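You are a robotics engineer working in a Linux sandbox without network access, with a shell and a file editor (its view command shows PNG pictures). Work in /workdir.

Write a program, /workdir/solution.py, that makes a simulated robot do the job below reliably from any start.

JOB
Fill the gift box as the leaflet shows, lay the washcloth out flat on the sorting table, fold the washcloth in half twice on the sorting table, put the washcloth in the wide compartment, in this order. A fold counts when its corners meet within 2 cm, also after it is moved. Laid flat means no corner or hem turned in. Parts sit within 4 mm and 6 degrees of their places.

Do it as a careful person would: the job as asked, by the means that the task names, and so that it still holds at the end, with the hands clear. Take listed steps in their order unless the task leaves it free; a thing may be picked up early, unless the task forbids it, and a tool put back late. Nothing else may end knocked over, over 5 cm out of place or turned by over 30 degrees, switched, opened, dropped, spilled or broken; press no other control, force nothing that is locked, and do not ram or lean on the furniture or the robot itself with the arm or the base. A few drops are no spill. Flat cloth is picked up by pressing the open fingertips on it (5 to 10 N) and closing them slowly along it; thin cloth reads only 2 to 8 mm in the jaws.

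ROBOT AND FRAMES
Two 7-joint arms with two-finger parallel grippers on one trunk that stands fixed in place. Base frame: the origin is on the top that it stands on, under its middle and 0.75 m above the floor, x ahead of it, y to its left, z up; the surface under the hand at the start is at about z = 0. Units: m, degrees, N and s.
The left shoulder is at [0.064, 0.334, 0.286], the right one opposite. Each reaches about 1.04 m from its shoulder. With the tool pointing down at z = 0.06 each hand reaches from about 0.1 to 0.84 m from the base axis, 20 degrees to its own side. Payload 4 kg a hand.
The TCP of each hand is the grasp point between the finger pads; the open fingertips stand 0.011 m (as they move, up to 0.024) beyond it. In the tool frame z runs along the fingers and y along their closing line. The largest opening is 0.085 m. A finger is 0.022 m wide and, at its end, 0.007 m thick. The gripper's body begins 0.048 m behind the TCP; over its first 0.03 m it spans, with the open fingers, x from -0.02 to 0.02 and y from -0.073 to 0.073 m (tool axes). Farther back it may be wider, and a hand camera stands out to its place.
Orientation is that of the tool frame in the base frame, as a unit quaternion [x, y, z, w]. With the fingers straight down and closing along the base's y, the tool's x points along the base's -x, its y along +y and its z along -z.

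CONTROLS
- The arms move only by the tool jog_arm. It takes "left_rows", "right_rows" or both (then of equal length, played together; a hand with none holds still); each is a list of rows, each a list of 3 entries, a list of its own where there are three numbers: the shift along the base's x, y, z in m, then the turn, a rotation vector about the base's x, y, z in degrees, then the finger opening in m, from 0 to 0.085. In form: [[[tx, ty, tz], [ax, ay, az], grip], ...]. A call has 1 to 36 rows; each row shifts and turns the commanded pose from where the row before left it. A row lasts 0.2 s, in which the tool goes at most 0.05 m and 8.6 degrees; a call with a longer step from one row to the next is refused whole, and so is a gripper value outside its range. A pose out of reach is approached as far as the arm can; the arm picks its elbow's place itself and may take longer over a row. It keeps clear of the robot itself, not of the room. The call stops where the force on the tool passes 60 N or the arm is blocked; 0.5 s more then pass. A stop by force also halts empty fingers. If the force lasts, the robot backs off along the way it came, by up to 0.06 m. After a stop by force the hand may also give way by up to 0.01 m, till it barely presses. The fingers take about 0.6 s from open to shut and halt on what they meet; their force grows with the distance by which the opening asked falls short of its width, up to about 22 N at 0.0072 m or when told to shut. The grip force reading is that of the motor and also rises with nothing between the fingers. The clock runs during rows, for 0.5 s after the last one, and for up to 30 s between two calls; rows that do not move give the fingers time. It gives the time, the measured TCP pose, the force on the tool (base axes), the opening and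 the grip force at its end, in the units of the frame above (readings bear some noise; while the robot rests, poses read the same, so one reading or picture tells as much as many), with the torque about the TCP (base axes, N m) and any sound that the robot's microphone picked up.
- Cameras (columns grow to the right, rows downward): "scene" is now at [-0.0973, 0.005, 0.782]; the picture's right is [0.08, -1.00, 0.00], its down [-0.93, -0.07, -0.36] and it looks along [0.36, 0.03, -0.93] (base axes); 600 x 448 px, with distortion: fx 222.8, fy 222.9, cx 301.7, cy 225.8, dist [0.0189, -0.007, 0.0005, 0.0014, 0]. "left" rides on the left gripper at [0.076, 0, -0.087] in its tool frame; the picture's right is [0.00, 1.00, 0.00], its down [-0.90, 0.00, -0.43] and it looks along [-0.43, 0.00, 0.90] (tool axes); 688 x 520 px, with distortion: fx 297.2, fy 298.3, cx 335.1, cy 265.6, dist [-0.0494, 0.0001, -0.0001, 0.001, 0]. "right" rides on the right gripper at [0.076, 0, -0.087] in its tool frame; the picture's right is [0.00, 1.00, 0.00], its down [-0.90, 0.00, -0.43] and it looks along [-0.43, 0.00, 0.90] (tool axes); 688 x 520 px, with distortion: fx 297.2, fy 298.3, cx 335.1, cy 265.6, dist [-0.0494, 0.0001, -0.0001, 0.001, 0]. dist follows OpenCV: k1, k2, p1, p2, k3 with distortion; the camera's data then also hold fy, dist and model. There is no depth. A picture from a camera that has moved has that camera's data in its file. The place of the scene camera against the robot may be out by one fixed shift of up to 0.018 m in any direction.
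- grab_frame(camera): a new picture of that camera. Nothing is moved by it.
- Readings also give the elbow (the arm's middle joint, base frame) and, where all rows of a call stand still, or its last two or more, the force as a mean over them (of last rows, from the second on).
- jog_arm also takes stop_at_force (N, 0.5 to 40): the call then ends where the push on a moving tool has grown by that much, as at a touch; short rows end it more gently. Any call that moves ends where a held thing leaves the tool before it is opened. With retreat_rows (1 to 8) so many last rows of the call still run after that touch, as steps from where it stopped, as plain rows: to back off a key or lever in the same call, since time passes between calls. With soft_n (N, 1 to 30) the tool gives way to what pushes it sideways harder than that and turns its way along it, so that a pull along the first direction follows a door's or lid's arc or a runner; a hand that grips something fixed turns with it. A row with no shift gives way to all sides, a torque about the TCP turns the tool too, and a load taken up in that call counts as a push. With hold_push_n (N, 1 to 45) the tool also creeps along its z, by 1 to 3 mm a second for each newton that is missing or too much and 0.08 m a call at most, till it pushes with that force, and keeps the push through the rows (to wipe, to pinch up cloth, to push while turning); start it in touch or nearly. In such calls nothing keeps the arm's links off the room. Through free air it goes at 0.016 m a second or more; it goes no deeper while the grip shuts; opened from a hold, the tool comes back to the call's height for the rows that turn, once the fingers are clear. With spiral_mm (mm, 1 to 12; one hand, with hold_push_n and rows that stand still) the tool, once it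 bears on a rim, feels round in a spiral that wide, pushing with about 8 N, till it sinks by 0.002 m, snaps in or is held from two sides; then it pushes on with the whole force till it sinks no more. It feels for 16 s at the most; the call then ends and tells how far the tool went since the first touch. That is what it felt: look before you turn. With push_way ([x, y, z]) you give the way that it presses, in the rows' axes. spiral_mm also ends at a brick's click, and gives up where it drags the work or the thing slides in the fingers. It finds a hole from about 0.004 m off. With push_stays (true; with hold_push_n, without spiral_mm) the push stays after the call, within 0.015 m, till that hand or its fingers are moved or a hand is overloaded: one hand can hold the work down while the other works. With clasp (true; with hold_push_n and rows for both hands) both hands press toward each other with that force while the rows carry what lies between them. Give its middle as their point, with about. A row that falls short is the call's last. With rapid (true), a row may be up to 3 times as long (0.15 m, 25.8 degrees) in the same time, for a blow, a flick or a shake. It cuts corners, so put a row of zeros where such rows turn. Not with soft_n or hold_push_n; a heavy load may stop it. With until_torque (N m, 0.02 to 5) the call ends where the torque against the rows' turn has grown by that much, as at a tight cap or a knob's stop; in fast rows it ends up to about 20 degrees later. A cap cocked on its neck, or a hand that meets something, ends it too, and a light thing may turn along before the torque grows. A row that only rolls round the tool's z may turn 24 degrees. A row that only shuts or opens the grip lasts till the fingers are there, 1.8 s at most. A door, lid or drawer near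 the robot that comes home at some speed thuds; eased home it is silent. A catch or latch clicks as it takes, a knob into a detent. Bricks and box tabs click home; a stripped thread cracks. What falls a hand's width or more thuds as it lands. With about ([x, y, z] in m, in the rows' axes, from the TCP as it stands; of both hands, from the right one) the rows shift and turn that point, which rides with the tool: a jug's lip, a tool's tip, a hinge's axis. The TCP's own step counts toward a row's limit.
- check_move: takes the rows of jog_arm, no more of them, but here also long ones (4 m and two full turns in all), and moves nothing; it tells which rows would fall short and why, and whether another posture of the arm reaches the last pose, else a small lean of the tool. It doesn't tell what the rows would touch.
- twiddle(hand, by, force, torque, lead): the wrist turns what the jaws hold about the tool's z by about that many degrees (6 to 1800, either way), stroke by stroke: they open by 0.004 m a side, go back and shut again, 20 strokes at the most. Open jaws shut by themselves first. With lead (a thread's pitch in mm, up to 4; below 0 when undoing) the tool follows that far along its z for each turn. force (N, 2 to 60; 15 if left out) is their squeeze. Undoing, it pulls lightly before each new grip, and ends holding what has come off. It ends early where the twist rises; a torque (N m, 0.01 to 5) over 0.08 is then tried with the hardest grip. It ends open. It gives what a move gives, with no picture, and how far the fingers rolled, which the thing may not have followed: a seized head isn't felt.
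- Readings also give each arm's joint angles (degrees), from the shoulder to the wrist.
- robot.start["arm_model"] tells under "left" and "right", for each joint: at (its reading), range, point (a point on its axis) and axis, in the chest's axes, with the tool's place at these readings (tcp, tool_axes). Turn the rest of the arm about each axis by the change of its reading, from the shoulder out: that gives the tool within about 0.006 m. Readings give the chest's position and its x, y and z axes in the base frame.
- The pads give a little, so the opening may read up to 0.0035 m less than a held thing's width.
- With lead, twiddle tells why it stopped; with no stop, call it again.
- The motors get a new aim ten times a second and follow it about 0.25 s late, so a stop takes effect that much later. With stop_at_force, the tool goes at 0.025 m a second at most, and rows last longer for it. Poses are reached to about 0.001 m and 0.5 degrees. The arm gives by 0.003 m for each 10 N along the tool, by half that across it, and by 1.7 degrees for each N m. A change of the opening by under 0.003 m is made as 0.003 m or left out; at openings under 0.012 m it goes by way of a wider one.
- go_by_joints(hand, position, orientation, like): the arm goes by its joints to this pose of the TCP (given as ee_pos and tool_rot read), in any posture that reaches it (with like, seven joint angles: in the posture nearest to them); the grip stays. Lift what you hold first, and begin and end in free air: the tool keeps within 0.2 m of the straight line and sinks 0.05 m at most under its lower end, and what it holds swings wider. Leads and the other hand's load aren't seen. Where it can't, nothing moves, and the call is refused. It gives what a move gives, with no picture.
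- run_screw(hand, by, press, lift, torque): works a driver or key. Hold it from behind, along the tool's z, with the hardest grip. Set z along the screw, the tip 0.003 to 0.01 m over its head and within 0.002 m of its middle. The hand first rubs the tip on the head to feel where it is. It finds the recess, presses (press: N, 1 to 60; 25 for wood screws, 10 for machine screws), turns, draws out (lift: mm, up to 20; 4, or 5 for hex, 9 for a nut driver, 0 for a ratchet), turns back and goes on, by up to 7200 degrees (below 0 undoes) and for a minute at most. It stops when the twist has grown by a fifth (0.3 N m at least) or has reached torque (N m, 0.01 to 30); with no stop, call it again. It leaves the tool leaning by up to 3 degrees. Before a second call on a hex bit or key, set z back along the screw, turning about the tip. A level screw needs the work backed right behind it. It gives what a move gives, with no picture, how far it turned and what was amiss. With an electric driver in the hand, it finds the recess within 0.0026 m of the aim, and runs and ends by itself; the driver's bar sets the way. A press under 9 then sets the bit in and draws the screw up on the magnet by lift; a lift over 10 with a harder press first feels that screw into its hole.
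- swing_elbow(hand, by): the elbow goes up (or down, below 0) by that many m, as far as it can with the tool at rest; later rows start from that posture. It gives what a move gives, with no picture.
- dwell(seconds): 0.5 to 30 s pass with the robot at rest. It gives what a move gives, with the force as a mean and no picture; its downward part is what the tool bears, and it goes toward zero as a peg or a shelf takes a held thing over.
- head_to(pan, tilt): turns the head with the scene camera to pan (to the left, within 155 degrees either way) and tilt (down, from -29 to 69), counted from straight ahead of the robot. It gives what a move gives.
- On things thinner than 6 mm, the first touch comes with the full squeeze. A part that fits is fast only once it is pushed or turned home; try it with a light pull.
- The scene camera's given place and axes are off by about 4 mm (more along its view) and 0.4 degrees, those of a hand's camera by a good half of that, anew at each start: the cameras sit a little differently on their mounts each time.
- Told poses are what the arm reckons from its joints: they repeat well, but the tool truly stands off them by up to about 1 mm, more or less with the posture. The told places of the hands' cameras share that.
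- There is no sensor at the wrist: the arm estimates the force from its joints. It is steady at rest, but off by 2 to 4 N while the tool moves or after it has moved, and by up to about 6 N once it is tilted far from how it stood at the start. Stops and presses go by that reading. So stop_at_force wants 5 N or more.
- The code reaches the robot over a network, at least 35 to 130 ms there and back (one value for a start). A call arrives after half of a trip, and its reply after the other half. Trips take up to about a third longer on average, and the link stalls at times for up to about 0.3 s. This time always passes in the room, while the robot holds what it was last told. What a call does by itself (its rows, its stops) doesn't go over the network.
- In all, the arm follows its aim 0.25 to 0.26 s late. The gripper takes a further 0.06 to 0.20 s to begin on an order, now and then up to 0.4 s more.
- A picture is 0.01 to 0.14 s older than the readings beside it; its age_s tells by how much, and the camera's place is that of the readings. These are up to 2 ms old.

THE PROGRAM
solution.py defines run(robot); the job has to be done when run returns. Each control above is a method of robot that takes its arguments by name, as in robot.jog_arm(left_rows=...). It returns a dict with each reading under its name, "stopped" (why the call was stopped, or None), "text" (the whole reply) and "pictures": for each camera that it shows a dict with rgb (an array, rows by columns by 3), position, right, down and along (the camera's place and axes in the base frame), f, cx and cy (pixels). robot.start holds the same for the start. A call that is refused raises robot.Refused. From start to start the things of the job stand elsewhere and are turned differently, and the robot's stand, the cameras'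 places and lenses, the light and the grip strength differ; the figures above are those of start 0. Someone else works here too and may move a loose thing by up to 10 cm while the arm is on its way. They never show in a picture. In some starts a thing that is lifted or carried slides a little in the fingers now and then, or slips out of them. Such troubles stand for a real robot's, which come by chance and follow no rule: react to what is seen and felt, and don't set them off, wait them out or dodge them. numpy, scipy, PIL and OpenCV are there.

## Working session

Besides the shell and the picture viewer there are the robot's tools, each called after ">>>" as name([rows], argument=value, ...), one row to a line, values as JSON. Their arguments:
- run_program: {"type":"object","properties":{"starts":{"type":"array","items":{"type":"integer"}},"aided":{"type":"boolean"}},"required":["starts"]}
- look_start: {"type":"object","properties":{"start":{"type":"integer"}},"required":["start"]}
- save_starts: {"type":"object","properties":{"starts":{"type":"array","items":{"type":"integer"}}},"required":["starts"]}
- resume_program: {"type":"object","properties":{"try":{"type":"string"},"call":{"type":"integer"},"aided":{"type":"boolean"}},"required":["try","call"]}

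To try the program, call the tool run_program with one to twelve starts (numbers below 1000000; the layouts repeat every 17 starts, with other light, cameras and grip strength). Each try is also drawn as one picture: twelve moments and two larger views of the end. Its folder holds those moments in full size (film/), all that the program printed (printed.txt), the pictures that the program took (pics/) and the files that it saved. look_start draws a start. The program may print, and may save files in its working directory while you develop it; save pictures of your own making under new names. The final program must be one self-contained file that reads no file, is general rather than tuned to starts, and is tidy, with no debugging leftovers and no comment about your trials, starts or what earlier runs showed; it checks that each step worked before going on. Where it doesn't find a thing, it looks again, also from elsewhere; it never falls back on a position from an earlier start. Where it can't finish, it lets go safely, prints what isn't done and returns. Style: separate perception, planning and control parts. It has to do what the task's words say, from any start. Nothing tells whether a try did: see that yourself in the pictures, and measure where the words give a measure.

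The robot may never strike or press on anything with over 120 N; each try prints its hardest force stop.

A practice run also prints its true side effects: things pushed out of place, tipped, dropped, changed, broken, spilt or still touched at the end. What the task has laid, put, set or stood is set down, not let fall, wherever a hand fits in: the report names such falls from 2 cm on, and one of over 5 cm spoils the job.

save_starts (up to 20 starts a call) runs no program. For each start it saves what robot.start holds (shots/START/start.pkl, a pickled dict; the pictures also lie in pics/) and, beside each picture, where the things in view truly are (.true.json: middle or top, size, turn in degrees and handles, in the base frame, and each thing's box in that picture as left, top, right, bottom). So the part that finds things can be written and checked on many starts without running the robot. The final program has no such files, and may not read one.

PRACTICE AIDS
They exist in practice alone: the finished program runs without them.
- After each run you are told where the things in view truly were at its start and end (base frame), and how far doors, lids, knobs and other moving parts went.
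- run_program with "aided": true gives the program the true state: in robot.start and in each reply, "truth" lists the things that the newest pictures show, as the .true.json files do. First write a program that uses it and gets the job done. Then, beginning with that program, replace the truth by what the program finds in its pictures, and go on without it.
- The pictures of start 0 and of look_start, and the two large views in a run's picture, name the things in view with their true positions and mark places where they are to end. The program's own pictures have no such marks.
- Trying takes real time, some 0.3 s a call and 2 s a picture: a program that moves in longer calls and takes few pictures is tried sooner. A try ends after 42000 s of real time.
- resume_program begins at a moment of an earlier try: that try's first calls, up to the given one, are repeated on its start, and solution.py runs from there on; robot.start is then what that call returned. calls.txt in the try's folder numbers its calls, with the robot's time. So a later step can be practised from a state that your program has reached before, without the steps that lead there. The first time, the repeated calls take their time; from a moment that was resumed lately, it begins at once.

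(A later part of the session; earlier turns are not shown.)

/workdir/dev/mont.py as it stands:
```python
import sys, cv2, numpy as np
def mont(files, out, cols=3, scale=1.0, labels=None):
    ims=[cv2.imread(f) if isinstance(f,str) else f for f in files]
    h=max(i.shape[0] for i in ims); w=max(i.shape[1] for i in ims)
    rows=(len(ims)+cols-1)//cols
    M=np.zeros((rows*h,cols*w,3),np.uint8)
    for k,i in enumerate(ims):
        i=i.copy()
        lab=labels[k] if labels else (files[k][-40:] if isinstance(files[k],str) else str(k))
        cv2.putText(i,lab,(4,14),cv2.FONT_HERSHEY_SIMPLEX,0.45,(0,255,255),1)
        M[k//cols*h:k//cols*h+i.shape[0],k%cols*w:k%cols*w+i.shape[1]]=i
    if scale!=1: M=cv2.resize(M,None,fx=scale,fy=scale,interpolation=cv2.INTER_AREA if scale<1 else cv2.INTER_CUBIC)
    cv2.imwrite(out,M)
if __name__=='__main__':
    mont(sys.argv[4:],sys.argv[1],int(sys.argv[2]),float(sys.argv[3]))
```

View /workdir/tmp/a.png

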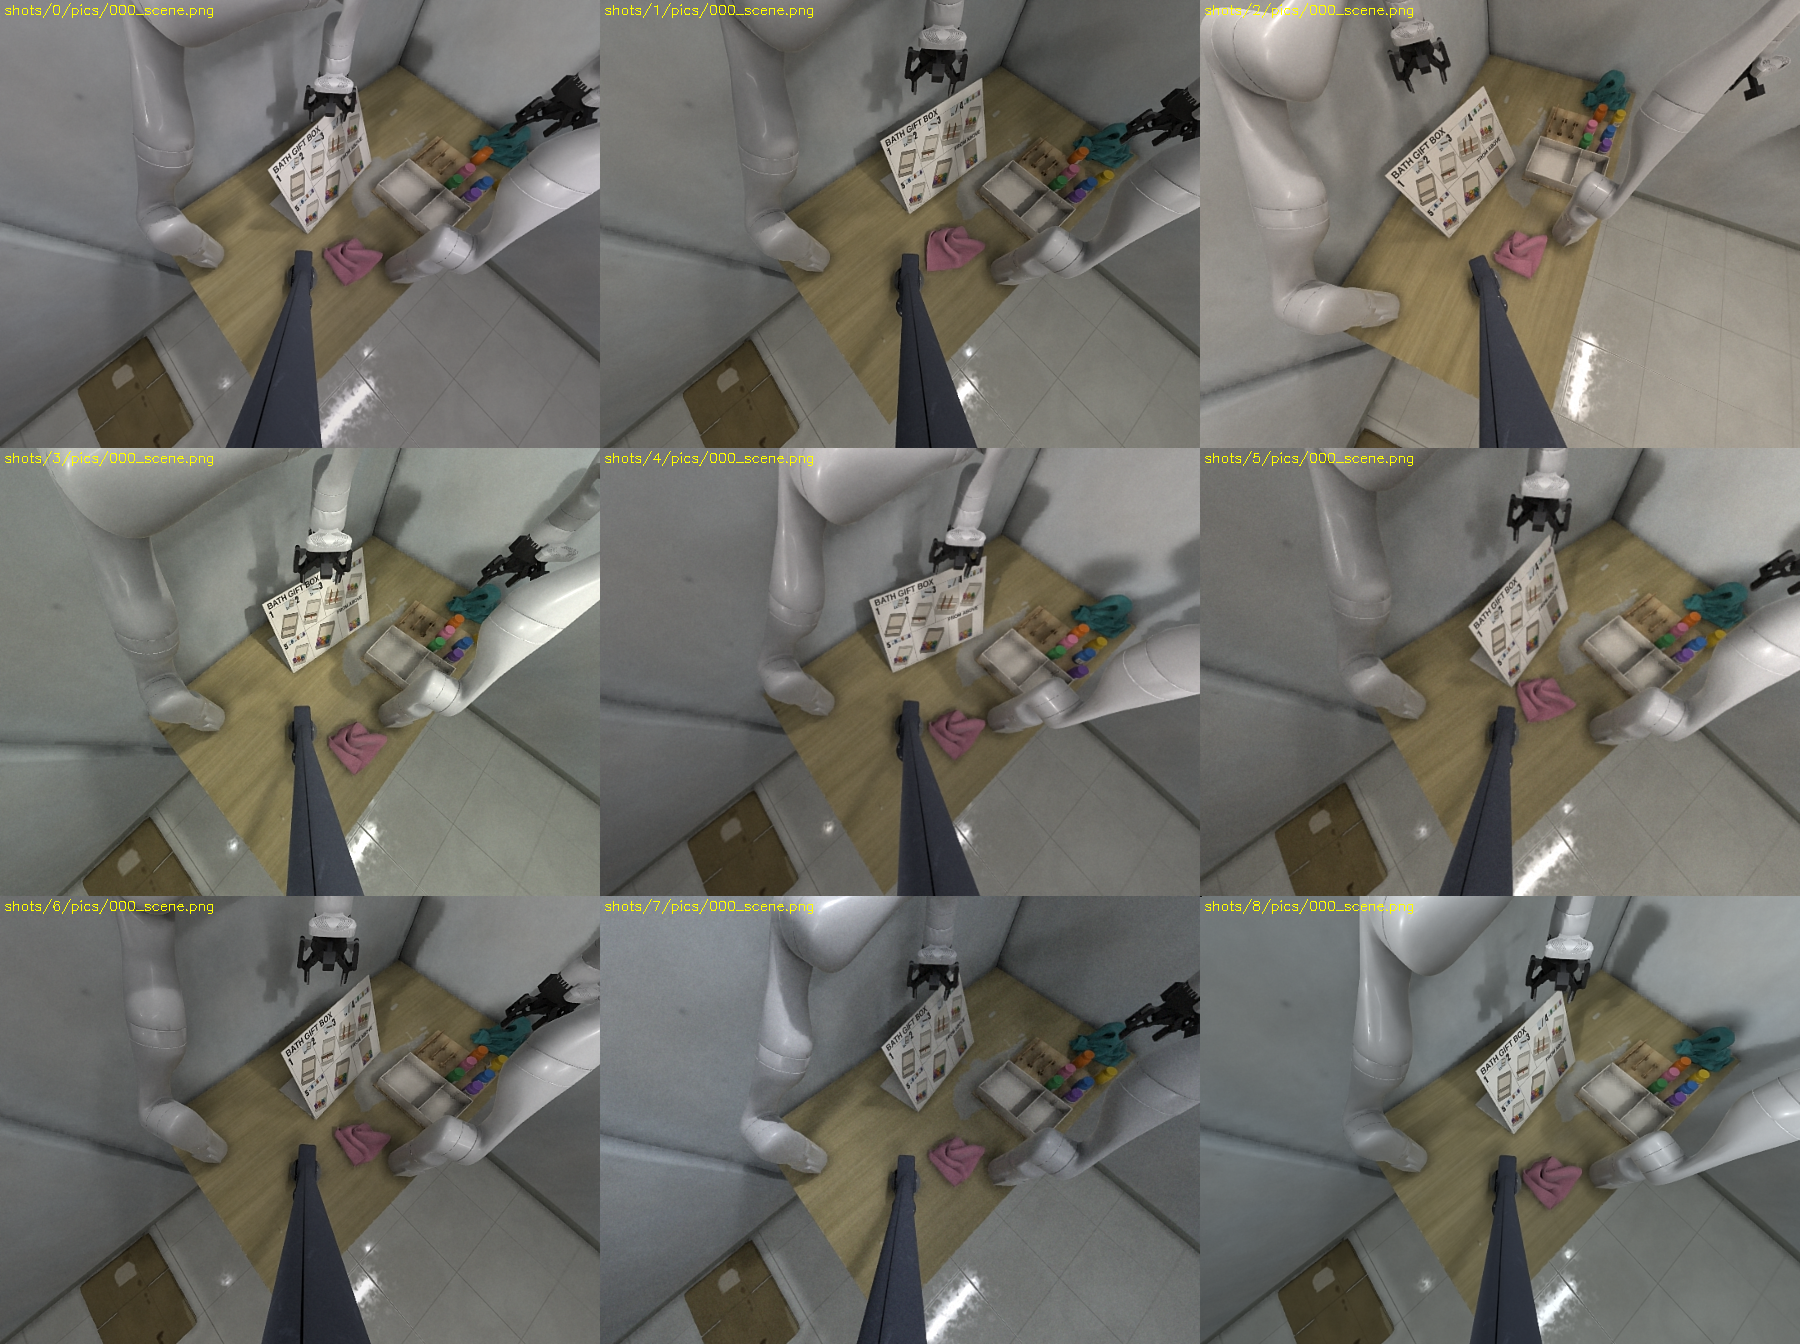

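```bash
cd /workdir; python3 dev/mont.py tmp/c.png 3 0.9 shots/{0,1,3,5,6,7,9,12,14}/pics/000_right.png
python3 - <<'E'
import json,pickle,numpy as np
for s in range(17):
    t=json.load(open(f'/workdir/shots/{s}/pics/000_scene.true.json'))['things']
    tb=[x for x in t if x['name']=='sorting table'][0]
    o=np.array(tb['top'][:2]); a=np.radians(tb['yaw']); R=np.array([[np.cos(a),-np.sin(a)],[np.sin(a),np.cos(a)]])
    print('---',s, 'robot at',np.round(R.T@(-o),3))
    for x in sorted(t,key=lambda x:x['name']):
        c=np.array(x.get('centre',x.get('top')))
        print('   ',x['name'],np.round(R.T@(c[:2]-o),3),c[2],x.get('yaw'),x.get('tilt'), end=';')
    print()
E
```

```text
--- 0 robot at [-0.39  -0.122]
    blue jar [ 0.354 -0.3  ] 0.04 -82.0 0;    gift board [ 0.251 -0.187] 0.01 -45.0 0;    gift box [ 0.138 -0.187] 0.031 -45.0 0;    gift leaflet [-0.078  0.117] 0.133 -35.0 0;    green jar [ 0.278 -0.224] 0.04 -32.0 0;    long strip [ 0.351 -0.062] 0.028 -45.0 0;    orange jar [ 0.472 -0.222] 0.037 95.0 14;    pink jar [ 0.354 -0.225] 0.04 -7.0 0;    purple jar [ 0.278 -0.301] 0.04 -107.0 0;    short strip [ 0.351 -0.163] 0.028 -45.0 0;    short strip [ 0.35  -0.112] 0.028 -45.0 0;    sorting table [0. 0.] 0.0 -45.0 None;    teal t-shirt [ 0.596 -0.251] 0.037 None None;    washcloth [-0.216 -0.17 ] 0.021 None None;    wide compartment [ 0.138 -0.134] 0.01 -45.0 None;    yellow jar [ 0.431 -0.354] 0.037 25.0 12;
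--- 1 robot at [-0.39  -0.122]
    blue jar [ 0.354 -0.3  ] 0.04 -82.0 0;    gift board [ 0.251 -0.187] 0.01 -45.0 0;    gift box [ 0.138 -0.187] 0.031 -45.0 0;    gift leaflet [-0.003  0.15 ] 0.133 -48.0 0;    green jar [ 0.278 -0.224] 0.04 -32.0 0;    long strip [ 0.351 -0.062] 0.028 -45.0 0;    orange jar [ 0.452 -0.202] 0.04 -29.0 0;    pink jar [ 0.354 -0.225] 0.04 -7.0 0;    purple jar [ 0.278 -0.301] 0.04 -107.0 0;    short strip [ 0.351 -0.163] 0.028 -45.0 0;    short strip [ 0.35  -0.112] 0.028 -45.0 0;    sorting table [0. 0.] 0.0 -45.0 None;    teal t-shirt [ 0.596 -0.251] 0.037 None None;    washcloth [-0.182 -0.124] 0.02 None None;    wide compartment [ 0.138 -0.134] 0.01 -45.0 None;    yellow jar [ 0.426 -0.322] 0.04 44.0 0;
--- 2 robot at [-0.39  -0.073]
    blue jar [ 0.353 -0.301] 0.04 -82.0 0;    gift board [ 0.25  -0.188] 0.01 -45.0 0;    gift box [ 0.139 -0.188] 0.031 -45.0 0;    gift leaflet [-0.066  0.158] 0.133 -60.0 0;    green jar [ 0.279 -0.225] 0.04 -32.0 0;    long strip [ 0.351 -0.062] 0.028 -45.0 0;    orange jar [ 0.453 -0.244] 0.04 19.0 0;    pink jar [ 0.354 -0.225] 0.04 -7.0 0;    purple jar [ 0.278 -0.301] 0.04 -107.0 0;    short strip [ 0.351 -0.163] 0.028 -45.0 0;    short strip [ 0.35  -0.112] 0.028 -45.0 0;    sorting table [0. 0.] 0.0 -45.0 None;    teal t-shirt [ 0.597 -0.252] 0.037 None None;    washcloth [-0.246 -0.132] 0.022 None None;    wide compartment [ 0.139 -0.134] 0.01 -45.0 None;    yellow jar [ 0.451 -0.32 ] 0.04 -88.0 0;
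--- 3 robot at [-0.34  -0.073]
    blue jar [ 0.353 -0.301] 0.04 -82.0 0;    gift board [ 0.25  -0.187] 0.01 -45.0 0;    gift box [ 0.138 -0.187] 0.031 -45.0 0;    gift leaflet [0.025 0.175] 0.133 -54.0 0;    green jar [ 0.278 -0.224] 0.04 -32.0 0;    long strip [ 0.35  -0.063] 0.028 -45.0 0;    orange jar [ 0.428 -0.224] 0.04 18.0 0;    pink jar [ 0.353 -0.224] 0.04 -7.0 0;    purple jar [ 0.278 -0.301] 0.04 -107.0 0;    short strip [ 0.349 -0.163] 0.028 -45.0 0;    short strip [ 0.35  -0.112] 0.028 -45.0 0;    sorting table [0. 0.] 0.0 -45.0 None;    teal t-shirt [ 0.596 -0.251] 0.037 None None;    washcloth [-0.239 -0.223] 0.021 None None;    wide compartment [ 0.138 -0.134] 0.01 -45.0 None;    yellow jar [ 0.455 -0.349] 0.038 -60.0 16;
--- 4 robot at [-0.34  -0.073]
    blue jar [ 0.353 -0.301] 0.04 -82.0 0;    gift board [ 0.25  -0.188] 0.01 -45.0 0;    gift box [ 0.138 -0.187] 0.031 -45.0 0;    gift leaflet [-0.024  0.168] 0.133 -59.0 0;    green jar [ 0.278 -0.224] 0.04 -32.0 0;    long strip [ 0.35  -0.063] 0.028 -45.0 0;    orange jar [ 0.429 -0.225] 0.04 18.0 0;    pink jar [ 0.354 -0.225] 0.04 -7.0 0;    purple jar [ 0.272 -0.324] 0.04 -39.0 0;    short strip [ 0.35  -0.163] 0.028 -45.0 0;    short strip [ 0.35  -0.112] 0.028 -45.0 0;    sorting table [0. 0.] 0.0 -45.0 None;    washcloth [-0.222 -0.178] 0.021 None None;    wide compartment [ 0.138 -0.134] 0.01 -45.0 None;    yellow jar [ 0.428 -0.301] 0.04 -57.0 0;
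--- 5 robot at [-0.39  -0.122]
    blue jar [ 0.354 -0.3  ] 0.04 -82.0 0;    gift board [ 0.251 -0.187] 0.01 -45.0 0;    gift box [ 0.138 -0.187] 0.031 -45.0 0;    gift leaflet [-0.094  0.145] 0.133 -28.0 0;    green jar [ 0.278 -0.224] 0.04 -32.0 0;    long strip [ 0.351 -0.062] 0.028 -45.0 0;    orange jar [ 0.429 -0.225] 0.04 18.0 0;    pink jar [ 0.354 -0.225] 0.04 -7.0 0;    purple jar [ 0.278 -0.301] 0.04 -107.0 0;    short strip [ 0.351 -0.163] 0.028 -45.0 0;    short strip [ 0.35  -0.112] 0.028 -45.0 0;    sorting table [0. 0.] 0.0 -45.0 None;    teal t-shirt [ 0.596 -0.251] 0.037 None None;    washcloth [-0.202 -0.098] 0.02 None None;    wide compartment [ 0.138 -0.134] 0.01 -45.0 None;    yellow jar [ 0.433 -0.325] 0.04 116.0 0;
--- 6 robot at [-0.39  -0.122]
    blue jar [ 0.354 -0.3  ] 0.04 -82.0 0;    gift board [ 0.25  -0.187] 0.01 -45.0 0;    gift box [ 0.139 -0.187] 0.031 -45.0 0;    gift leaflet [-0.035  0.121] 0.133 -38.0 0;    green jar [ 0.278 -0.224] 0.04 -32.0 0;    long strip [ 0.351 -0.062] 0.028 -45.0 0;    orange jar [ 0.429 -0.223] 0.04 18.0 0;    pink jar [ 0.353 -0.224] 0.04 -7.0 0;    purple jar [ 0.279 -0.3  ] 0.04 -107.0 0;    short strip [ 0.35  -0.162] 0.028 -45.0 0;    short strip [ 0.351 -0.112] 0.028 -45.0 0;    sorting table [0. 0.] 0.0 -45.0 None;    teal t-shirt [ 0.597 -0.25 ] 0.037 None None;    washcloth [-0.169 -0.156] 0.022 None None;    wide compartment [ 0.138 -0.134] 0.01 -45.0 None;    yellow jar [ 0.448 -0.298] 0.04 130.0 0;
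--- 7 robot at [-0.39  -0.122]
    blue jar [ 0.354 -0.3  ] 0.04 -82.0 0;    gift board [ 0.25  -0.187] 0.01 -45.0 0;    gift box [ 0.139 -0.187] 0.031 -45.0 0;    gift leaflet [0.012 0.179] 0.133 -33.0 0;    green jar [ 0.278 -0.224] 0.04 -32.0 0;    long strip [ 0.351 -0.062] 0.028 -45.0 0;    orange jar [ 0.46  -0.236] 0.04 13.0 0;    pink jar [ 0.353 -0.224] 0.04 -7.0 0;    purple jar [ 0.279 -0.3  ] 0.04 -107.0 0;    short strip [ 0.35  -0.162] 0.028 -45.0 0;    short strip [ 0.351 -0.112] 0.028 -45.0 0;    sorting table [0. 0.] 0.0 -45.0 None;    teal t-shirt [ 0.597 -0.25 ] 0.037 None None;    washcloth [-0.202 -0.165] 0.021 None None;    wide compartment [ 0.138 -0.134] 0.01 -45.0 None;    yellow jar [ 0.453 -0.332] 0.04 92.0 0;
--- 8 robot at [-0.39  -0.122]
    blue jar [ 0.354 -0.3  ] 0.04 -82.0 0;    gift board [ 0.251 -0.187] 0.01 -45.0 0;    gift box [ 0.138 -0.187] 0.031 -45.0 0;    gift leaflet [-0.063  0.125] 0.133 -34.0 0;    green jar [ 0.278 -0.224] 0.04 -32.0 0;    long strip [ 0.351 -0.062] 0.028 -45.0 0;    orange jar [ 0.429 -0.225] 0.04 18.0 0;    pink jar [ 0.354 -0.225] 0.04 -7.0 0;    purple jar [ 0.278 -0.301] 0.04 -107.0 0;    short strip [ 0.351 -0.163] 0.028 -45.0 0;    short strip [ 0.35  -0.112] 0.028 -45.0 0;    sorting table [0. 0.] 0.0 -45.0 None;    washcloth [-0.264 -0.199] 0.021 None None;    wide compartment [ 0.138 -0.134] 0.01 -45.0 None;    yellow jar [ 0.429 -0.3  ] 0.04 -57.0 0;
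--- 9 robot at [-0.39  -0.122]
    blue jar [ 0.354 -0.3  ] 0.04 -82.0 0;    gift board [ 0.25  -0.187] 0.01 -45.0 0;    gift box [ 0.139 -0.187] 0.031 -45.0 0;    gift leaflet [-0.086  0.116] 0.133 -49.0 0;    green jar [ 0.278 -0.224] 0.04 -32.0 0;    long strip [ 0.351 -0.062] 0.028 -45.0 0;    orange jar [ 0.429 -0.223] 0.04 18.0 0;    pink jar [ 0.353 -0.224] 0.04 -7.0 0;    purple jar [ 0.279 -0.3  ] 0.04 -107.0 0;    short strip [ 0.35  -0.162] 0.028 -45.0 0;    short strip [ 0.351 -0.112] 0.028 -45.0 0;    sorting table [0. 0.] 0.0 -45.0 None;    teal t-shirt [ 0.597 -0.25 ] 0.037 None None;    washcloth [-0.199 -0.101] 0.019 None None;    wide compartment [ 0.138 -0.134] 0.01 -45.0 None;    yellow jar [ 0.472 -0.299] 0.038 150.0 16;
--- 10 robot at [-0.39  -0.122]
    blue jar [ 0.354 -0.3  ] 0.04 -82.0 0;    gift board [ 0.25  -0.187] 0.01 -45.0 0;    gift box [ 0.139 -0.187] 0.031 -45.0 0;    gift leaflet [-0.025  0.129] 0.133 -58.0 0;    green jar [ 0.27  -0.215] 0.04 62.0 0;    long strip [ 0.351 -0.062] 0.028 -45.0 0;    orange jar [ 0.438 -0.208] 0.04 -172.0 0;    pink jar [ 0.353 -0.224] 0.04 -7.0 0;    purple jar [ 0.279 -0.3  ] 0.04 -107.0 0;    short strip [ 0.35  -0.162] 0.028 -45.0 0;    short strip [ 0.351 -0.112] 0.028 -45.0 0;    sorting table [0. 0.] 0.0 -45.0 None;    washcloth [-0.223 -0.103] 0.022 None None;    wide compartment [ 0.138 -0.134] 0.01 -45.0 None;    yellow jar [ 0.445 -0.349] 0.037 -131.0 14;
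--- 11 robot at [-0.39  -0.122]
    blue jar [ 0.354 -0.3  ] 0.04 -82.0 0;    gift board [ 0.25  -0.187] 0.01 -45.0 0;    gift leaflet [-0.095  0.14 ] 0.133 -41.0 0;    green jar [ 0.278 -0.224] 0.04 -32.0 0;    long strip [ 0.351 -0.062] 0.028 -45.0 0;    orange jar [ 0.445 -0.214] 0.04 -140.0 0;    pink jar [ 0.353 -0.224] 0.04 -7.0 0;    purple jar [ 0.279 -0.3  ] 0.04 -107.0 0;    short strip [ 0.35  -0.162] 0.028 -45.0 0;    short strip [ 0.351 -0.112] 0.028 -45.0 0;    sorting table [0. 0.] 0.0 -45.0 None;    washcloth [-0.227 -0.127] 0.021 None None;    wide compartment [ 0.138 -0.134] 0.01 -45.0 None;    yellow jar [ 0.429 -0.3  ] 0.04 -57.0 0;
--- 12 robot at [-0.39  -0.122]
    blue jar [ 0.354 -0.3  ] 0.04 -82.0 0;    gift board [ 0.251 -0.187] 0.01 -45.0 0;    gift box [ 0.138 -0.187] 0.031 -45.0 0;    gift leaflet [-0.076  0.127] 0.133 -53.0 0;    green jar [ 0.278 -0.224] 0.04 -32.0 0;    long strip [ 0.351 -0.062] 0.028 -45.0 0;    orange jar [ 0.429 -0.225] 0.04 18.0 0;    pink jar [ 0.354 -0.225] 0.04 -7.0 0;    purple jar [ 0.278 -0.301] 0.04 -107.0 0;    short strip [ 0.351 -0.163] 0.028 -45.0 0;    short strip [ 0.35  -0.112] 0.028 -45.0 0;    sorting table [0. 0.] 0.0 -45.0 None;    teal t-shirt [ 0.596 -0.251] 0.037 None None;    washcloth [-0.199 -0.133] 0.024 None None;    wide compartment [ 0.138 -0.134] 0.01 -45.0 None;    yellow jar [ 0.447 -0.332] 0.04 160.0 0;
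--- 13 robot at [-0.39  -0.122]
    blue jar [ 0.354 -0.3  ] 0.04 -82.0 0;    gift box [ 0.138 -0.187] 0.031 -45.0 0;    gift leaflet [-0.1    0.132] 0.133 -39.0 0;    green jar [ 0.278 -0.224] 0.04 -32.0 0;    long strip [ 0.351 -0.062] 0.028 -45.0 0;    orange jar [ 0.429 -0.225] 0.04 18.0 0;    pink jar [ 0.354 -0.225] 0.04 -7.0 0;    purple jar [ 0.278 -0.301] 0.04 -107.0 0;    short strip [ 0.351 -0.163] 0.028 -45.0 0;    short strip [ 0.35  -0.112] 0.028 -45.0 0;    sorting table [0. 0.] 0.0 -45.0 None;    washcloth [-0.243 -0.197] 0.02 None None;    wide compartment [ 0.138 -0.134] 0.01 -45.0 None;    yellow jar [ 0.456 -0.313] 0.04 175.0 0;
--- 14 robot at [-0.39  -0.122]
    blue jar [ 0.354 -0.3  ] 0.04 -83.0 0;    gift board [ 0.251 -0.187] 0.01 -45.0 0;    gift box [ 0.138 -0.187] 0.031 -45.0 0;    gift leaflet [0.004 0.115] 0.133 -56.0 0;    green jar [ 0.267 -0.23 ] 0.04 52.0 0;    long strip [ 0.351 -0.062] 0.028 -45.0 0;    orange jar [ 0.429 -0.225] 0.04 17.0 0;    pink jar [ 0.342 -0.227] 0.04 -44.0 0;    purple jar [ 0.278 -0.301] 0.04 -107.0 0;    short strip [ 0.351 -0.163] 0.028 -45.0 0;    short strip [ 0.35  -0.112] 0.028 -45.0 0;    sorting table [0. 0.] 0.0 -45.0 None;    washcloth [-0.201 -0.143] 0.022 None None;    wide compartment [ 0.138 -0.134] 0.01 -45.0 None;    yellow jar [ 0.473 -0.327] 0.037 -105.0 15;
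--- 15 robot at [-0.39  -0.122]
    blue jar [ 0.354 -0.3  ] 0.04 -82.0 0;    gift board [ 0.251 -0.187] 0.01 -45.0 0;    gift box [ 0.138 -0.187] 0.031 -45.0 0;    gift leaflet [-0.011  0.153] 0.133 -45.0 0;    green jar [ 0.278 -0.224] 0.04 -32.0 0;    long strip [ 0.351 -0.062] 0.028 -45.0 0;    orange jar [ 0.429 -0.225] 0.04 18.0 0;    pink jar [ 0.354 -0.225] 0.04 -7.0 0;    purple jar [ 0.278 -0.301] 0.04 -107.0 0;    short strip [ 0.351 -0.163] 0.028 -45.0 0;    short strip [ 0.35  -0.112] 0.028 -45.0 0;    sorting table [0. 0.] 0.0 -45.0 None;    washcloth [-0.224 -0.183] 0.022 None None;    wide compartment [ 0.138 -0.134] 0.01 -45.0 None;    yellow jar [ 0.454 -0.305] 0.04 151.0 0;
--- 16 robot at [-0.39  -0.122]
    blue jar [ 0.362 -0.328] 0.04 130.0 0;    gift board [ 0.25  -0.187] 0.01 -45.0 0;    gift leaflet [-0.074  0.137] 0.133 -58.0 0;    green jar [ 0.278 -0.224] 0.04 -32.0 0;    long strip [ 0.351 -0.062] 0.028 -45.0 0;    orange jar [ 0.456 -0.204] 0.04 41.0 0;    pink jar [ 0.353 -0.224] 0.04 -7.0 0;    purple jar [ 0.286 -0.327] 0.04 -76.0 0;    short strip [ 0.35  -0.162] 0.028 -45.0 0;    short strip [ 0.351 -0.112] 0.028 -45.0 0;    sorting table [0. 0.] 0.0 -45.0 None;    washcloth [-0.196 -0.135] 0.021 None None;    wide compartment [ 0.138 -0.134] 0.01 -45.0 None;    yellow jar [ 0.444 -0.331] 0.04 -15.0 0;
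```

View /workdir/tmp/b.png

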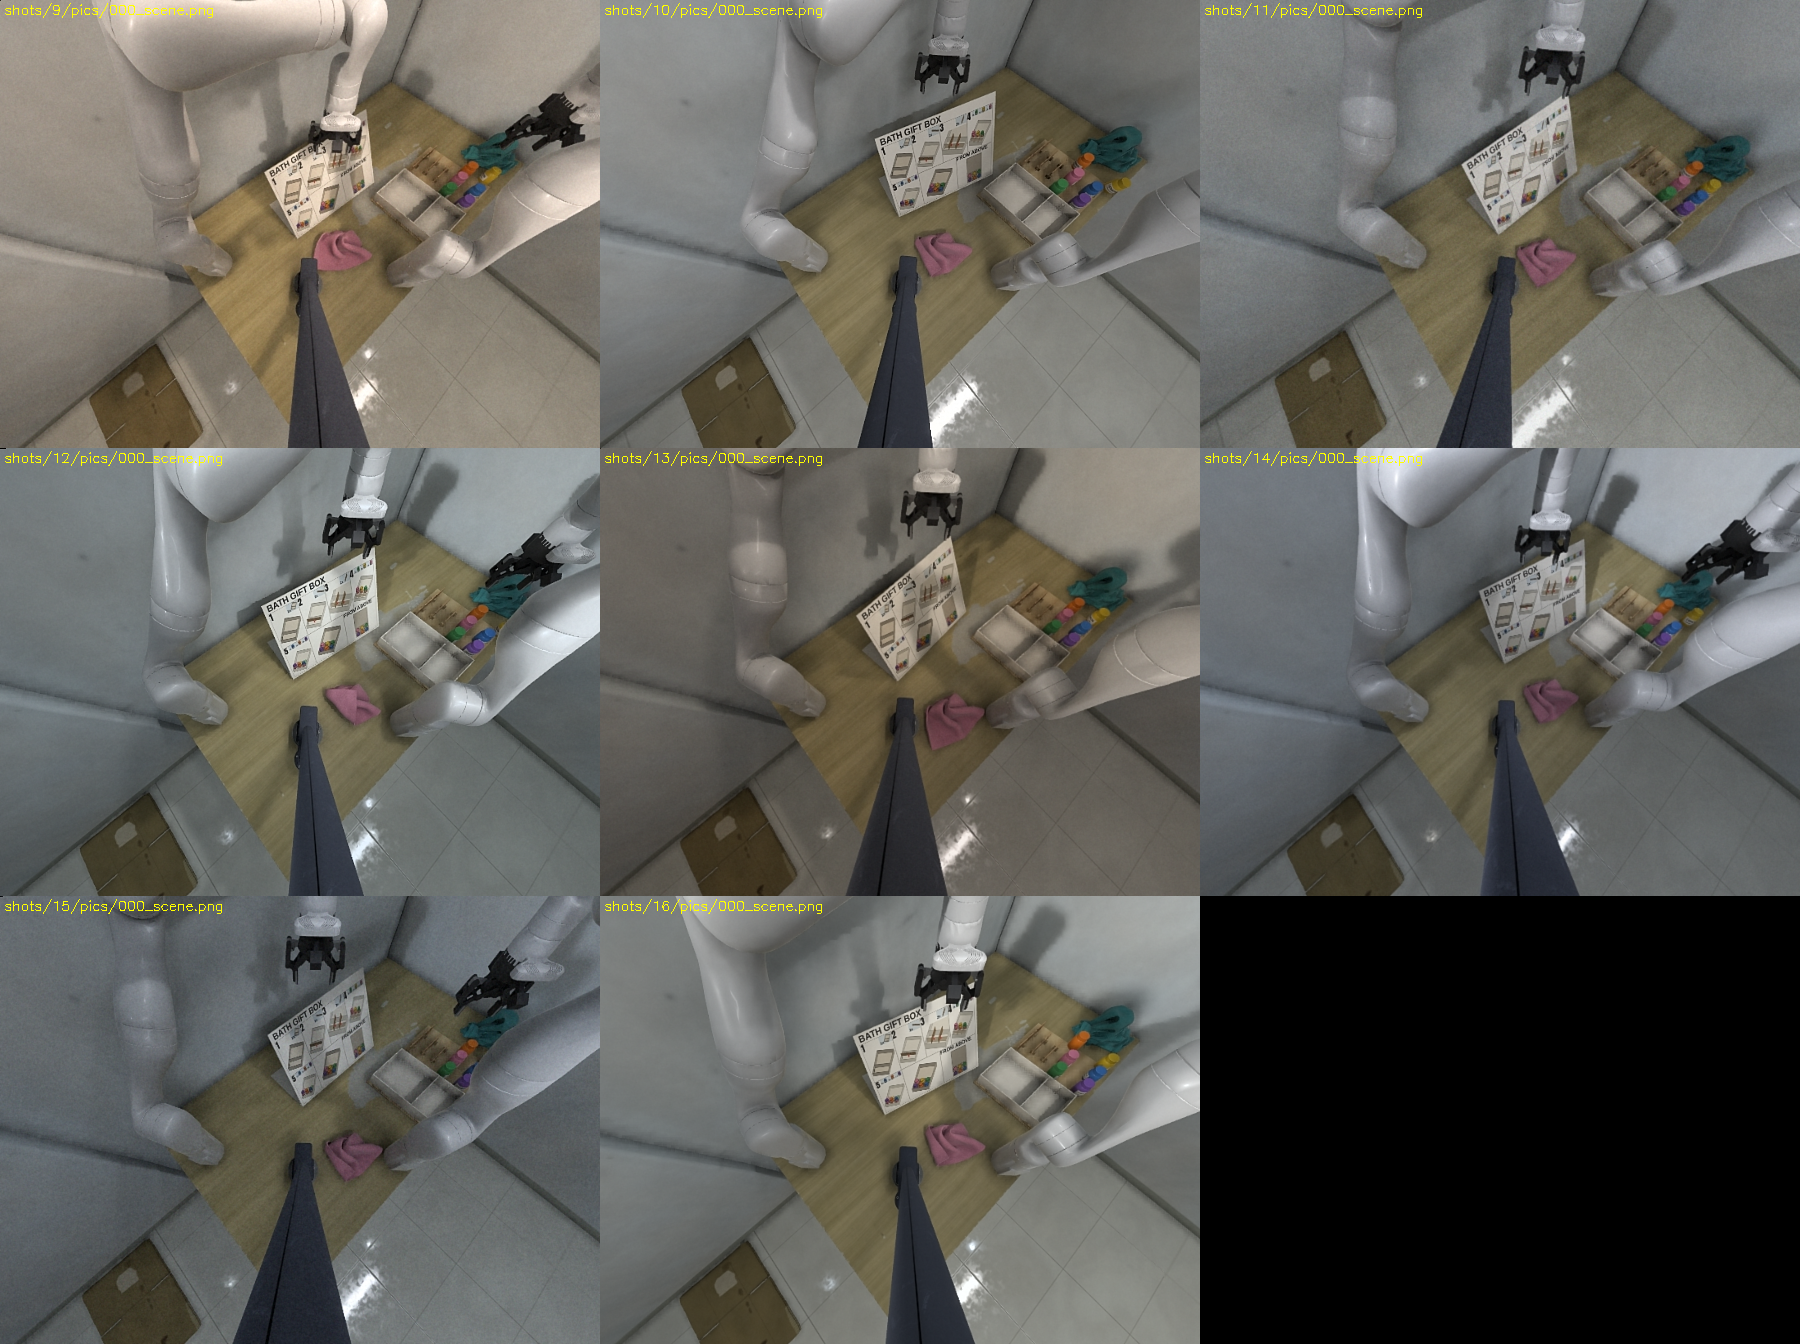

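View /workdir/tmp/c.png

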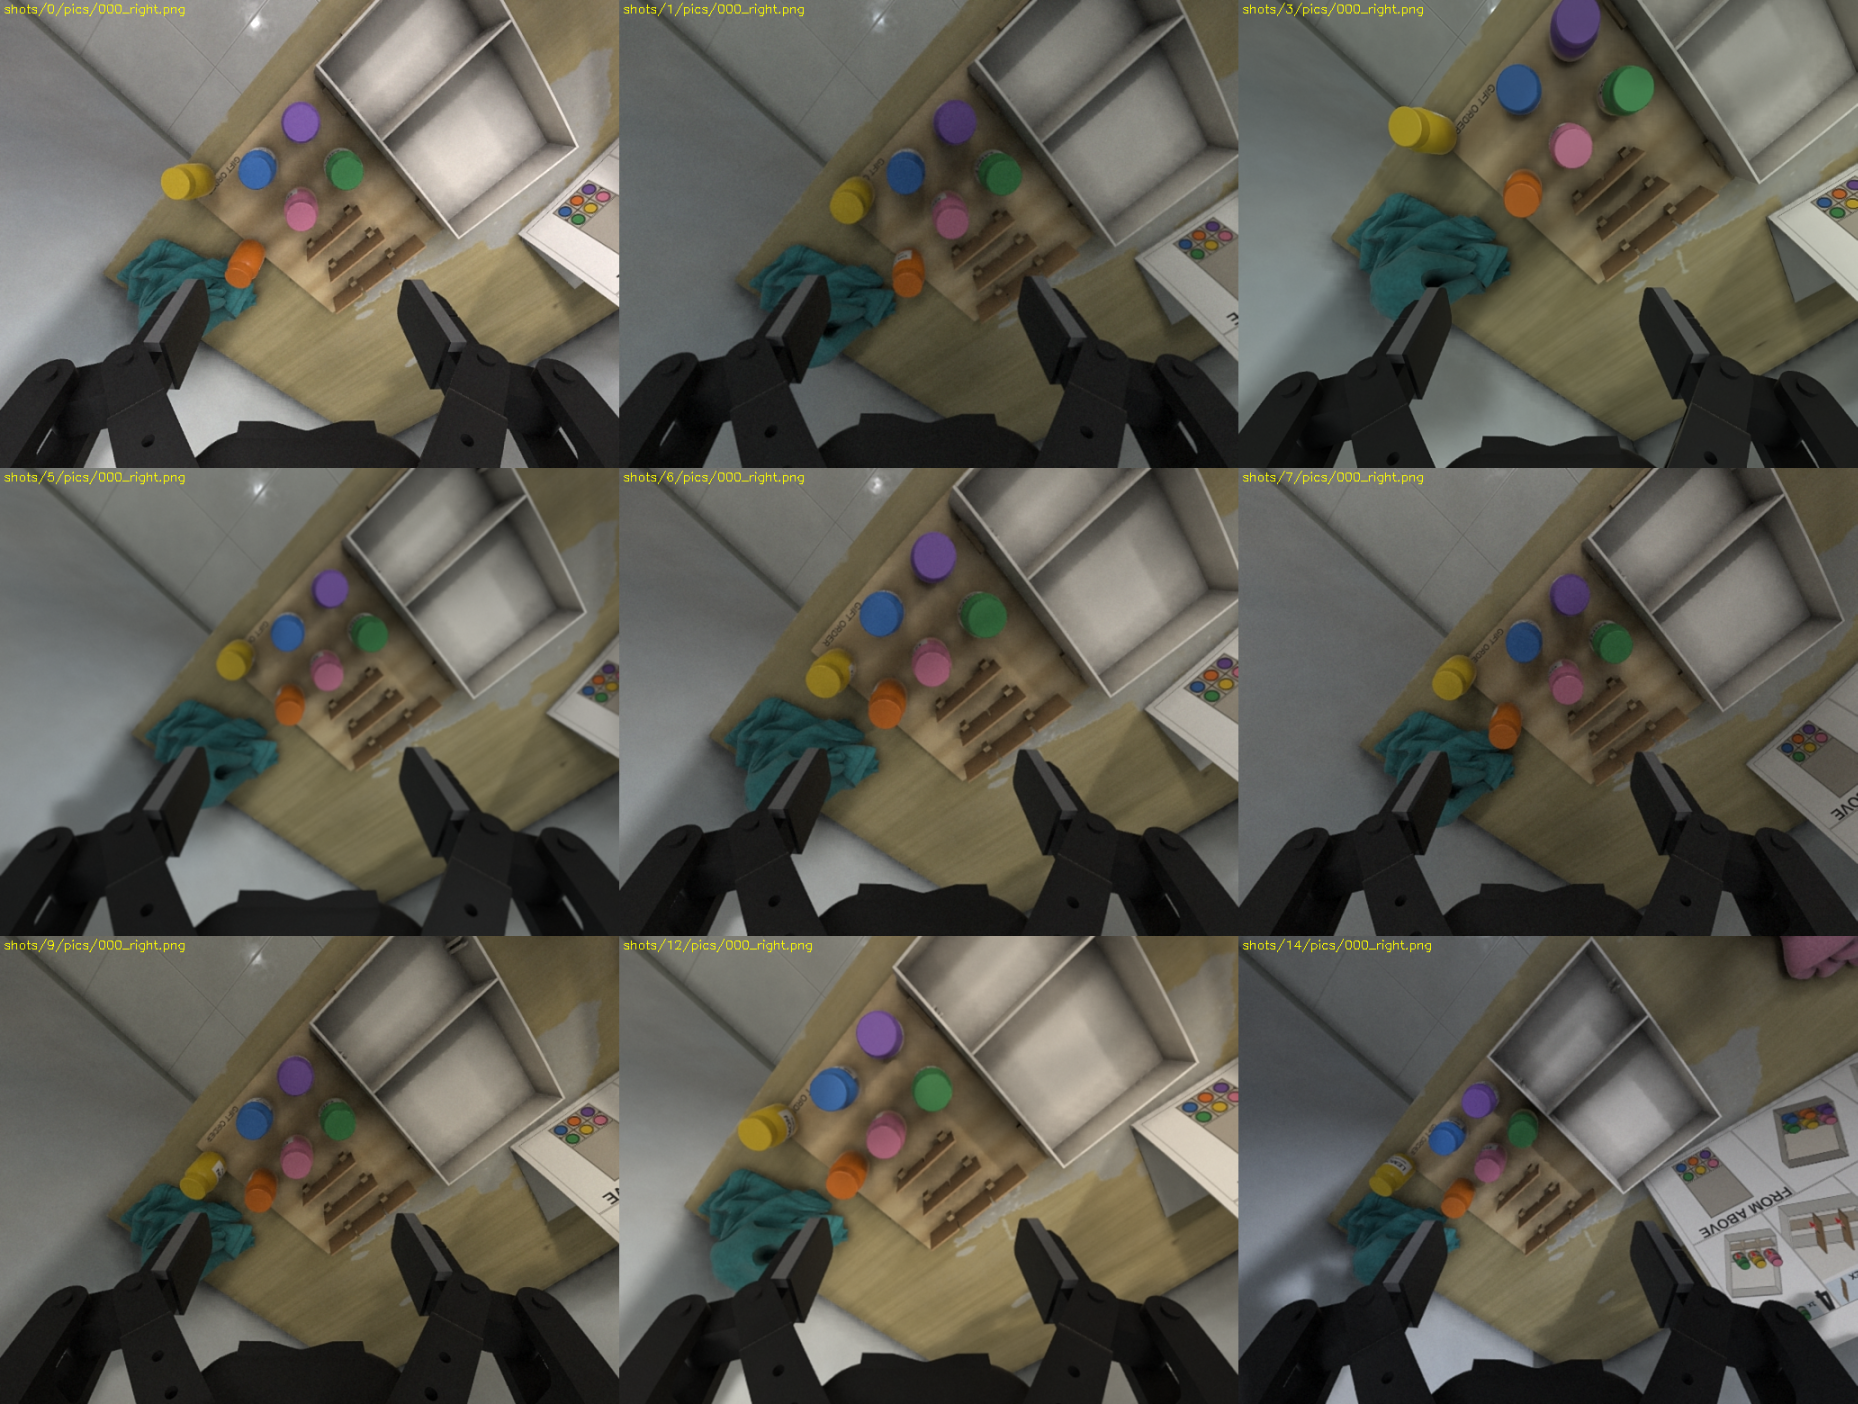

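```bash
cd /workdir; cat > dev/base0.py <<'E'
import time, math, pickle, os, sys
import numpy as np, cv2
from scipy.spatial.transform import Rotation as Rot

def down(yaw):
    return Rot.from_euler('z', yaw, degrees=True).as_matrix() @ np.diag([-1., 1., -1.])
CAM_P = np.array([0.076, 0, -0.087])
CAM_R = np.array([[0, 1, 0], [-0.902, 0, -0.431], [-0.431, 0, 0.902]]).T
def look_pose(cam, target, up):
    z = np.array(target, float) - cam; z /= np.linalg.norm(z)
    x = np.cross(-np.array(up, float), z); x /= np.linalg.norm(x)
    y = np.cross(z, x)
    R = Rot.from_matrix(np.column_stack([x, y, z]) @ CAM_R.T).as_matrix()
    return np.array(cam) - R @ CAM_P, R
class Rig:
    def __init__(s, robot):
        s.r = robot; s.last = robot.start; s.g = {h: min(.085, s.last[h + '_opening']) for h in ('left', 'right')}; s.n = 0
    def pose(s, h):
        return np.array(s.last[h + '_ee_pos']), Rot.from_quat(s.last[h + '_tool_rot']).as_matrix()
    def rows(s, h, p, R, g=None, step=0.04, ang=8):
        p0, R0 = s.pose(h)
        if R is None: R = R0
        if g is not None: s.g[h] = g
        d = np.array(p) - p0; w = Rot.from_matrix(R @ R0.T).as_rotvec(degrees=True)
        n = max(1, math.ceil(np.linalg.norm(d) / step), math.ceil(np.linalg.norm(w) / ang))
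        return [[list(map(float, d / n)), list(map(float, w / n)), float(s.g[h])]] * n
    def jog(s, **kw):
        t = time.time(); s.last = s.r.jog_arm(**kw)
        h = 'left' if 'left_rows' in kw else 'right'; L = s.last
        print('jog', h, 'rt %.1f' % (time.time() - t), 't', L['t'], L[h + '_ee_pos'], 'F', L[h + '_ft_force'], 'op', L[h + '_opening'], L[h + '_joint angles'], L['stopped'], list(L.get('pictures', {})))
        return L
    def move(s, h, p, R=None, g=None, step=0.04, ang=8, **kw):
        rows = s.rows(h, p, R, g, step, ang)
        while rows:
            s.jog(**{h + '_rows': rows[:36]}, **kw); rows = rows[36:]
            if s.last['stopped']: break
        return s.last
    def snap(s, cam, name):
        t = time.time(); r = s.r.grab_frame(camera=cam); p = r['pictures'][cam]
        pickle.dump(dict(p, truth=r.get('truth')), open(name + '.pkl', 'wb')); cv2.imwrite(name + '.png', p['rgb'][:, :, ::-1])
        print('snap', name, 'rt %.1f' % (time.time() - t))
        return p
def thing(r, name):
    return [t for t in r['truth'] if t['name'] == name]
E
cat dev/base0.py > solution.py; cat >> solution.py <<'E'
def run(robot):
    print(os.getcwd(), os.listdir('.'), os.path.exists('/workdir/dev'), os.cpu_count())
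    print([a for a in dir(robot) if not a.startswith('_')])
    g = Rig(robot)
    lf = thing(robot.start, 'gift leaflet')[0]
    c = np.array(lf['centre']); a = np.radians(lf['yaw']); u = np.array([np.cos(a), np.sin(a), 0]); v = np.array([-np.sin(a), np.cos(a), 0])
    p, R = g.pose('left')
    r = g.move('left', p + [0, 0, 0.15]); print(r['text'])
    g.move('left', [0.3, 0.2, 0.42])
    g.snap('scene', 'sc0')
    # parts from above
    g.move('right', [0.52, -0.53, 0.16], down(45)); g.snap('right', 'strips_a')
    g.move('right', [0.53, -0.5, 0.09], down(45)); g.snap('right', 'strips_b')
    g.move('right', [0.45, -0.5, 0.2], down(45))
    g.move('right', [0.31, -0.43, 0.14], down(45)); g.snap('right', 'box_a')
    g.move('right', [0.29, -0.46, 0.09], down(45)); g.snap('right', 'box_b')
    g.move('right', [0.31, -0.43, 0.25], down(45))
    for k, (du, dz, dist) in enumerate([(0, 0.0, 0.33), (0.1, 0.04, 0.22), (0.1, -0.04, 0.22), (-0.06, 0.03, 0.24), (-0.06, -0.05, 0.24)]):
        tgt = c + u * du + [0, 0, dz] - v * 0.03
        cam = tgt + dist * (-v * np.cos(0.75) + np.array([0, 0, np.sin(0.75)]))
        p, R = look_pose(cam, tgt, [0, 0, -1])
        print(p)
        g.move('right', p, R); g.snap('right', 'leaf%d' % k)
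    g.move('right', [0.25, -0.3, 0.3], down(45))
    g.move('right', [0.2, -0.16, 0.2], down(0)); g.snap('right', 'cloth')
    g.snap('scene', 'sc1')
E
```

```text
(no output)
```

>>> run_program(starts=[1], aided=true)

```text
start 1: the program ran to its end; ended at 29 s after 27 calls; force stops 0; side effects: none; picture: runs/002_start1/film.png
truly, at the start (base frame, m): long strip middle [0.566, -0.481, 0.028], turned -45.0 degrees; short strip middle [0.495, -0.552, 0.028], turned -45.0 degrees; short strip middle [0.53, -0.516, 0.028], turned -45.0 degrees; pink jar middle [0.453, -0.598, 0.04], turned -7.0 degrees; yellow jar middle [0.435, -0.718, 0.04], turned 44.0 degrees; green jar middle [0.4, -0.544, 0.04], turned -32.0 degrees; purple jar middle [0.346, -0.598, 0.04], turned -107.0 degrees; orange jar middle [0.539, -0.651, 0.04], turned -29.0 degrees; blue jar middle [0.4, -0.651, 0.04], turned -82.0 degrees; washcloth middle [0.146, -0.148, 0.02], its own corners [[0.178, -0.186, 0.003], [0.156, -0.073, 0.005], [0.041, -0.063, 0.007], [0.149, -0.263, 0.003]], 34% lying open; sorting table top [0.362, -0.189, 0.0], turned -45.0 degrees; wide compartment top [0.365, -0.381, 0.01], turned -45.0 degrees; gift leaflet middle [0.466, -0.081, 0.133], turned -48.0 degrees; gift board middle [0.407, -0.499, 0.01], turned -45.0 degrees; gift box middle [0.327, -0.419, 0.031], turned -45.0 degrees; teal t-shirt middle [0.606, -0.788, 0.037], its own corners (two of the hem, then the upper outer ends) [[0.662, -0.845, 0.002], [0.602, -0.801, 0.001], [0.638, -0.688, 0.001], [0.586, -0.885, 0.001]], the middle of its top edge [0.556, -0.72, 0.005], 19% lying open
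truly, at the end (base frame, m): long strip middle [0.566, -0.481, 0.028], turned -45.0 degrees; short strip middle [0.495, -0.552, 0.028], turned -45.0 degrees; short strip middle [0.53, -0.516, 0.028], turned -45.0 degrees; pink jar middle [0.453, -0.598, 0.04], turned -7.0 degrees; yellow jar middle [0.435, -0.718, 0.04], turned 44.0 degrees; green jar middle [0.4, -0.544, 0.04], turned -32.0 degrees; purple jar middle [0.346, -0.598, 0.04], turned -107.0 degrees; orange jar middle [0.539, -0.651, 0.04], turned -29.0 degrees; blue jar middle [0.4, -0.651, 0.04], turned -82.0 degrees; washcloth middle [0.146, -0.148, 0.02], its own corners [[0.178, -0.186, 0.003], [0.156, -0.073, 0.005], [0.041, -0.063, 0.007], [0.149, -0.263, 0.003]], 34% lying open; sorting table top [0.362, -0.189, 0.0], turned -45.0 degrees; wide compartment top [0.365, -0.381, 0.01], turned -45.0 degrees; gift leaflet middle [0.466, -0.081, 0.133], turned -48.0 degrees; gift box middle [0.327, -0.419, 0.031], turned -45.0 degrees; gift board middle [0.407, -0.499, 0.01], turned -45.0 degrees
, -135.8]
right_elbow: [0.1878, -0.427, 0.6748]
left joints allow a turn about the tool's z of: [40.0, -320.0]
chest position: [0.0001, -0.0, 0.2858]
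chest axes: [[1.0, 0.0, 0.0], [0.0, 1.0, 0.0], [0.0, 0.0, 1.0]]
head pan, tilt: [3.8, 68.8]
jog left rt 1.6 t 4.2 [0.3003, 0.1994, 0.4195] F [-1.3, -0.2, 0.5] op 0.085 [29.1, -5.7, 0.9, 91.3, -0.1, 94.1, 151.8] None []
snap sc0 rt 0.6
jog right rt 1.2 t 6.4 [0.5202, -0.5301, 0.1598] F [-0.6, 1.0, -0.2] op 0.085 [-25.5, 34.1, -2.9, 87.7, 1.7, 58.4, -112.5] None []
snap strips_a rt 0.7
jog right rt 0.6 t 7.5 [0.5301, -0.5002, 0.0903] F [-0.6, 1.1, -0.7] op 0.085 [-22.2, 39.5, -3.7, 92.8, 3.6, 47.8, -118.0] None []
snap strips_b rt 0.5
jog right rt 1.0 t 9.3 [0.4499, -0.5002, 0.2001] F [-1.5, 2.2, -1.6] op 0.085 [-26.4, 22.2, -3.4, 99.8, 1.2, 57.9, -112.8] None []
jog right rt 1.0 t 10.9 [0.3094, -0.4299, 0.1398] F [1.1, 0.5, -1.0] op 0.085 [-24.8, 10.8, -3.0, 131.8, 0.8, 37.4, -113.7] None []
snap box_a rt 0.7
jog right rt 0.6 t 12.1 [0.2905, -0.4603, 0.0898] F [-1.4, 0.2, -0.7] op 0.085 [-32.4, 18.6, -3.4, 136.7, 2.9, 24.7, -108.5] None []
snap box_b rt 0.6
jog right rt 1.0 t 13.8 [0.31, -0.4294, 0.25] F [-0.9, 0.9, -1.0] op 0.085 [-27.0, -1.2, -5.2, 119.1, 0.2, 62.0, -113.2] None []
[ 0.34050461 -0.19399656  0.30482784]
jog right rt 1.3 t 16.0 [0.3405, -0.1942, 0.3044] F [-1.6, 1.9, -0.3] op 0.085 [-16.9, -13.5, -24.7, 121.2, -21.9, 54.8, -135.9] None []
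snap leaf0 rt 0.8
[ 0.46723026 -0.21445554  0.26984758]
jog right rt 0.9 t 17.8 [0.4677, -0.2158, 0.27] F [-0.6, 0.8, -1.2] op 0.085 [-16.3, 7.9, -25.7, 110.5, -11.8, 44.9, -139.2] None []
snap leaf1 rt 0.6
[ 0.46723026 -0.21445554  0.18984758]
jog right rt 0.7 t 19.1 [0.4666, -0.2135, 0.1901] F [-0.5, 3.0, -1.0] op 0.085 [-13.3, 15.2, -24.5, 119.7, -10.7, 28.5, -139.1] None []
snap leaf2 rt 0.6
[ 0.34929434 -0.10534428  0.27348035]
jog right rt 1.4 t 21.7 [0.35, -0.106, 0.2732] F [-0.4, 1.6, -1.3] op 0.085 [2.2, -3.2, -31.3, 120.1, -6.9, 41.5, -167.6] None []
snap leaf3 rt 0.7
[ 0.34929434 -0.10534428  0.19348035]
jog right rt 1.3 t 23.9 [0.3497, -0.1053, 0.1937] F [-1.0, 1.3, -1.4] op 0.085 [12.2, 5.6, -25.3, 130.3, 1.6, 23.1, -176.4] None []
snap leaf4 rt 0.6
jog right rt 1.3 t 26.3 [0.2496, -0.2996, 0.3006] F [1.5, 2.4, -1.0] op 0.085 [2.6, -15.6, -4.5, 120.4, -1.0, 74.9, -141.6] None []
jog right rt 1.2 t 28.2 [0.1997, -0.1598, 0.1991] F [0.7, 0.9, -1.3] op 0.085 [-54.2, -33.9, -68.0, 130.6, -33.7, 67.8, -175.6] None []
snap cloth rt 0.7
snap sc1 rt 0.4
```

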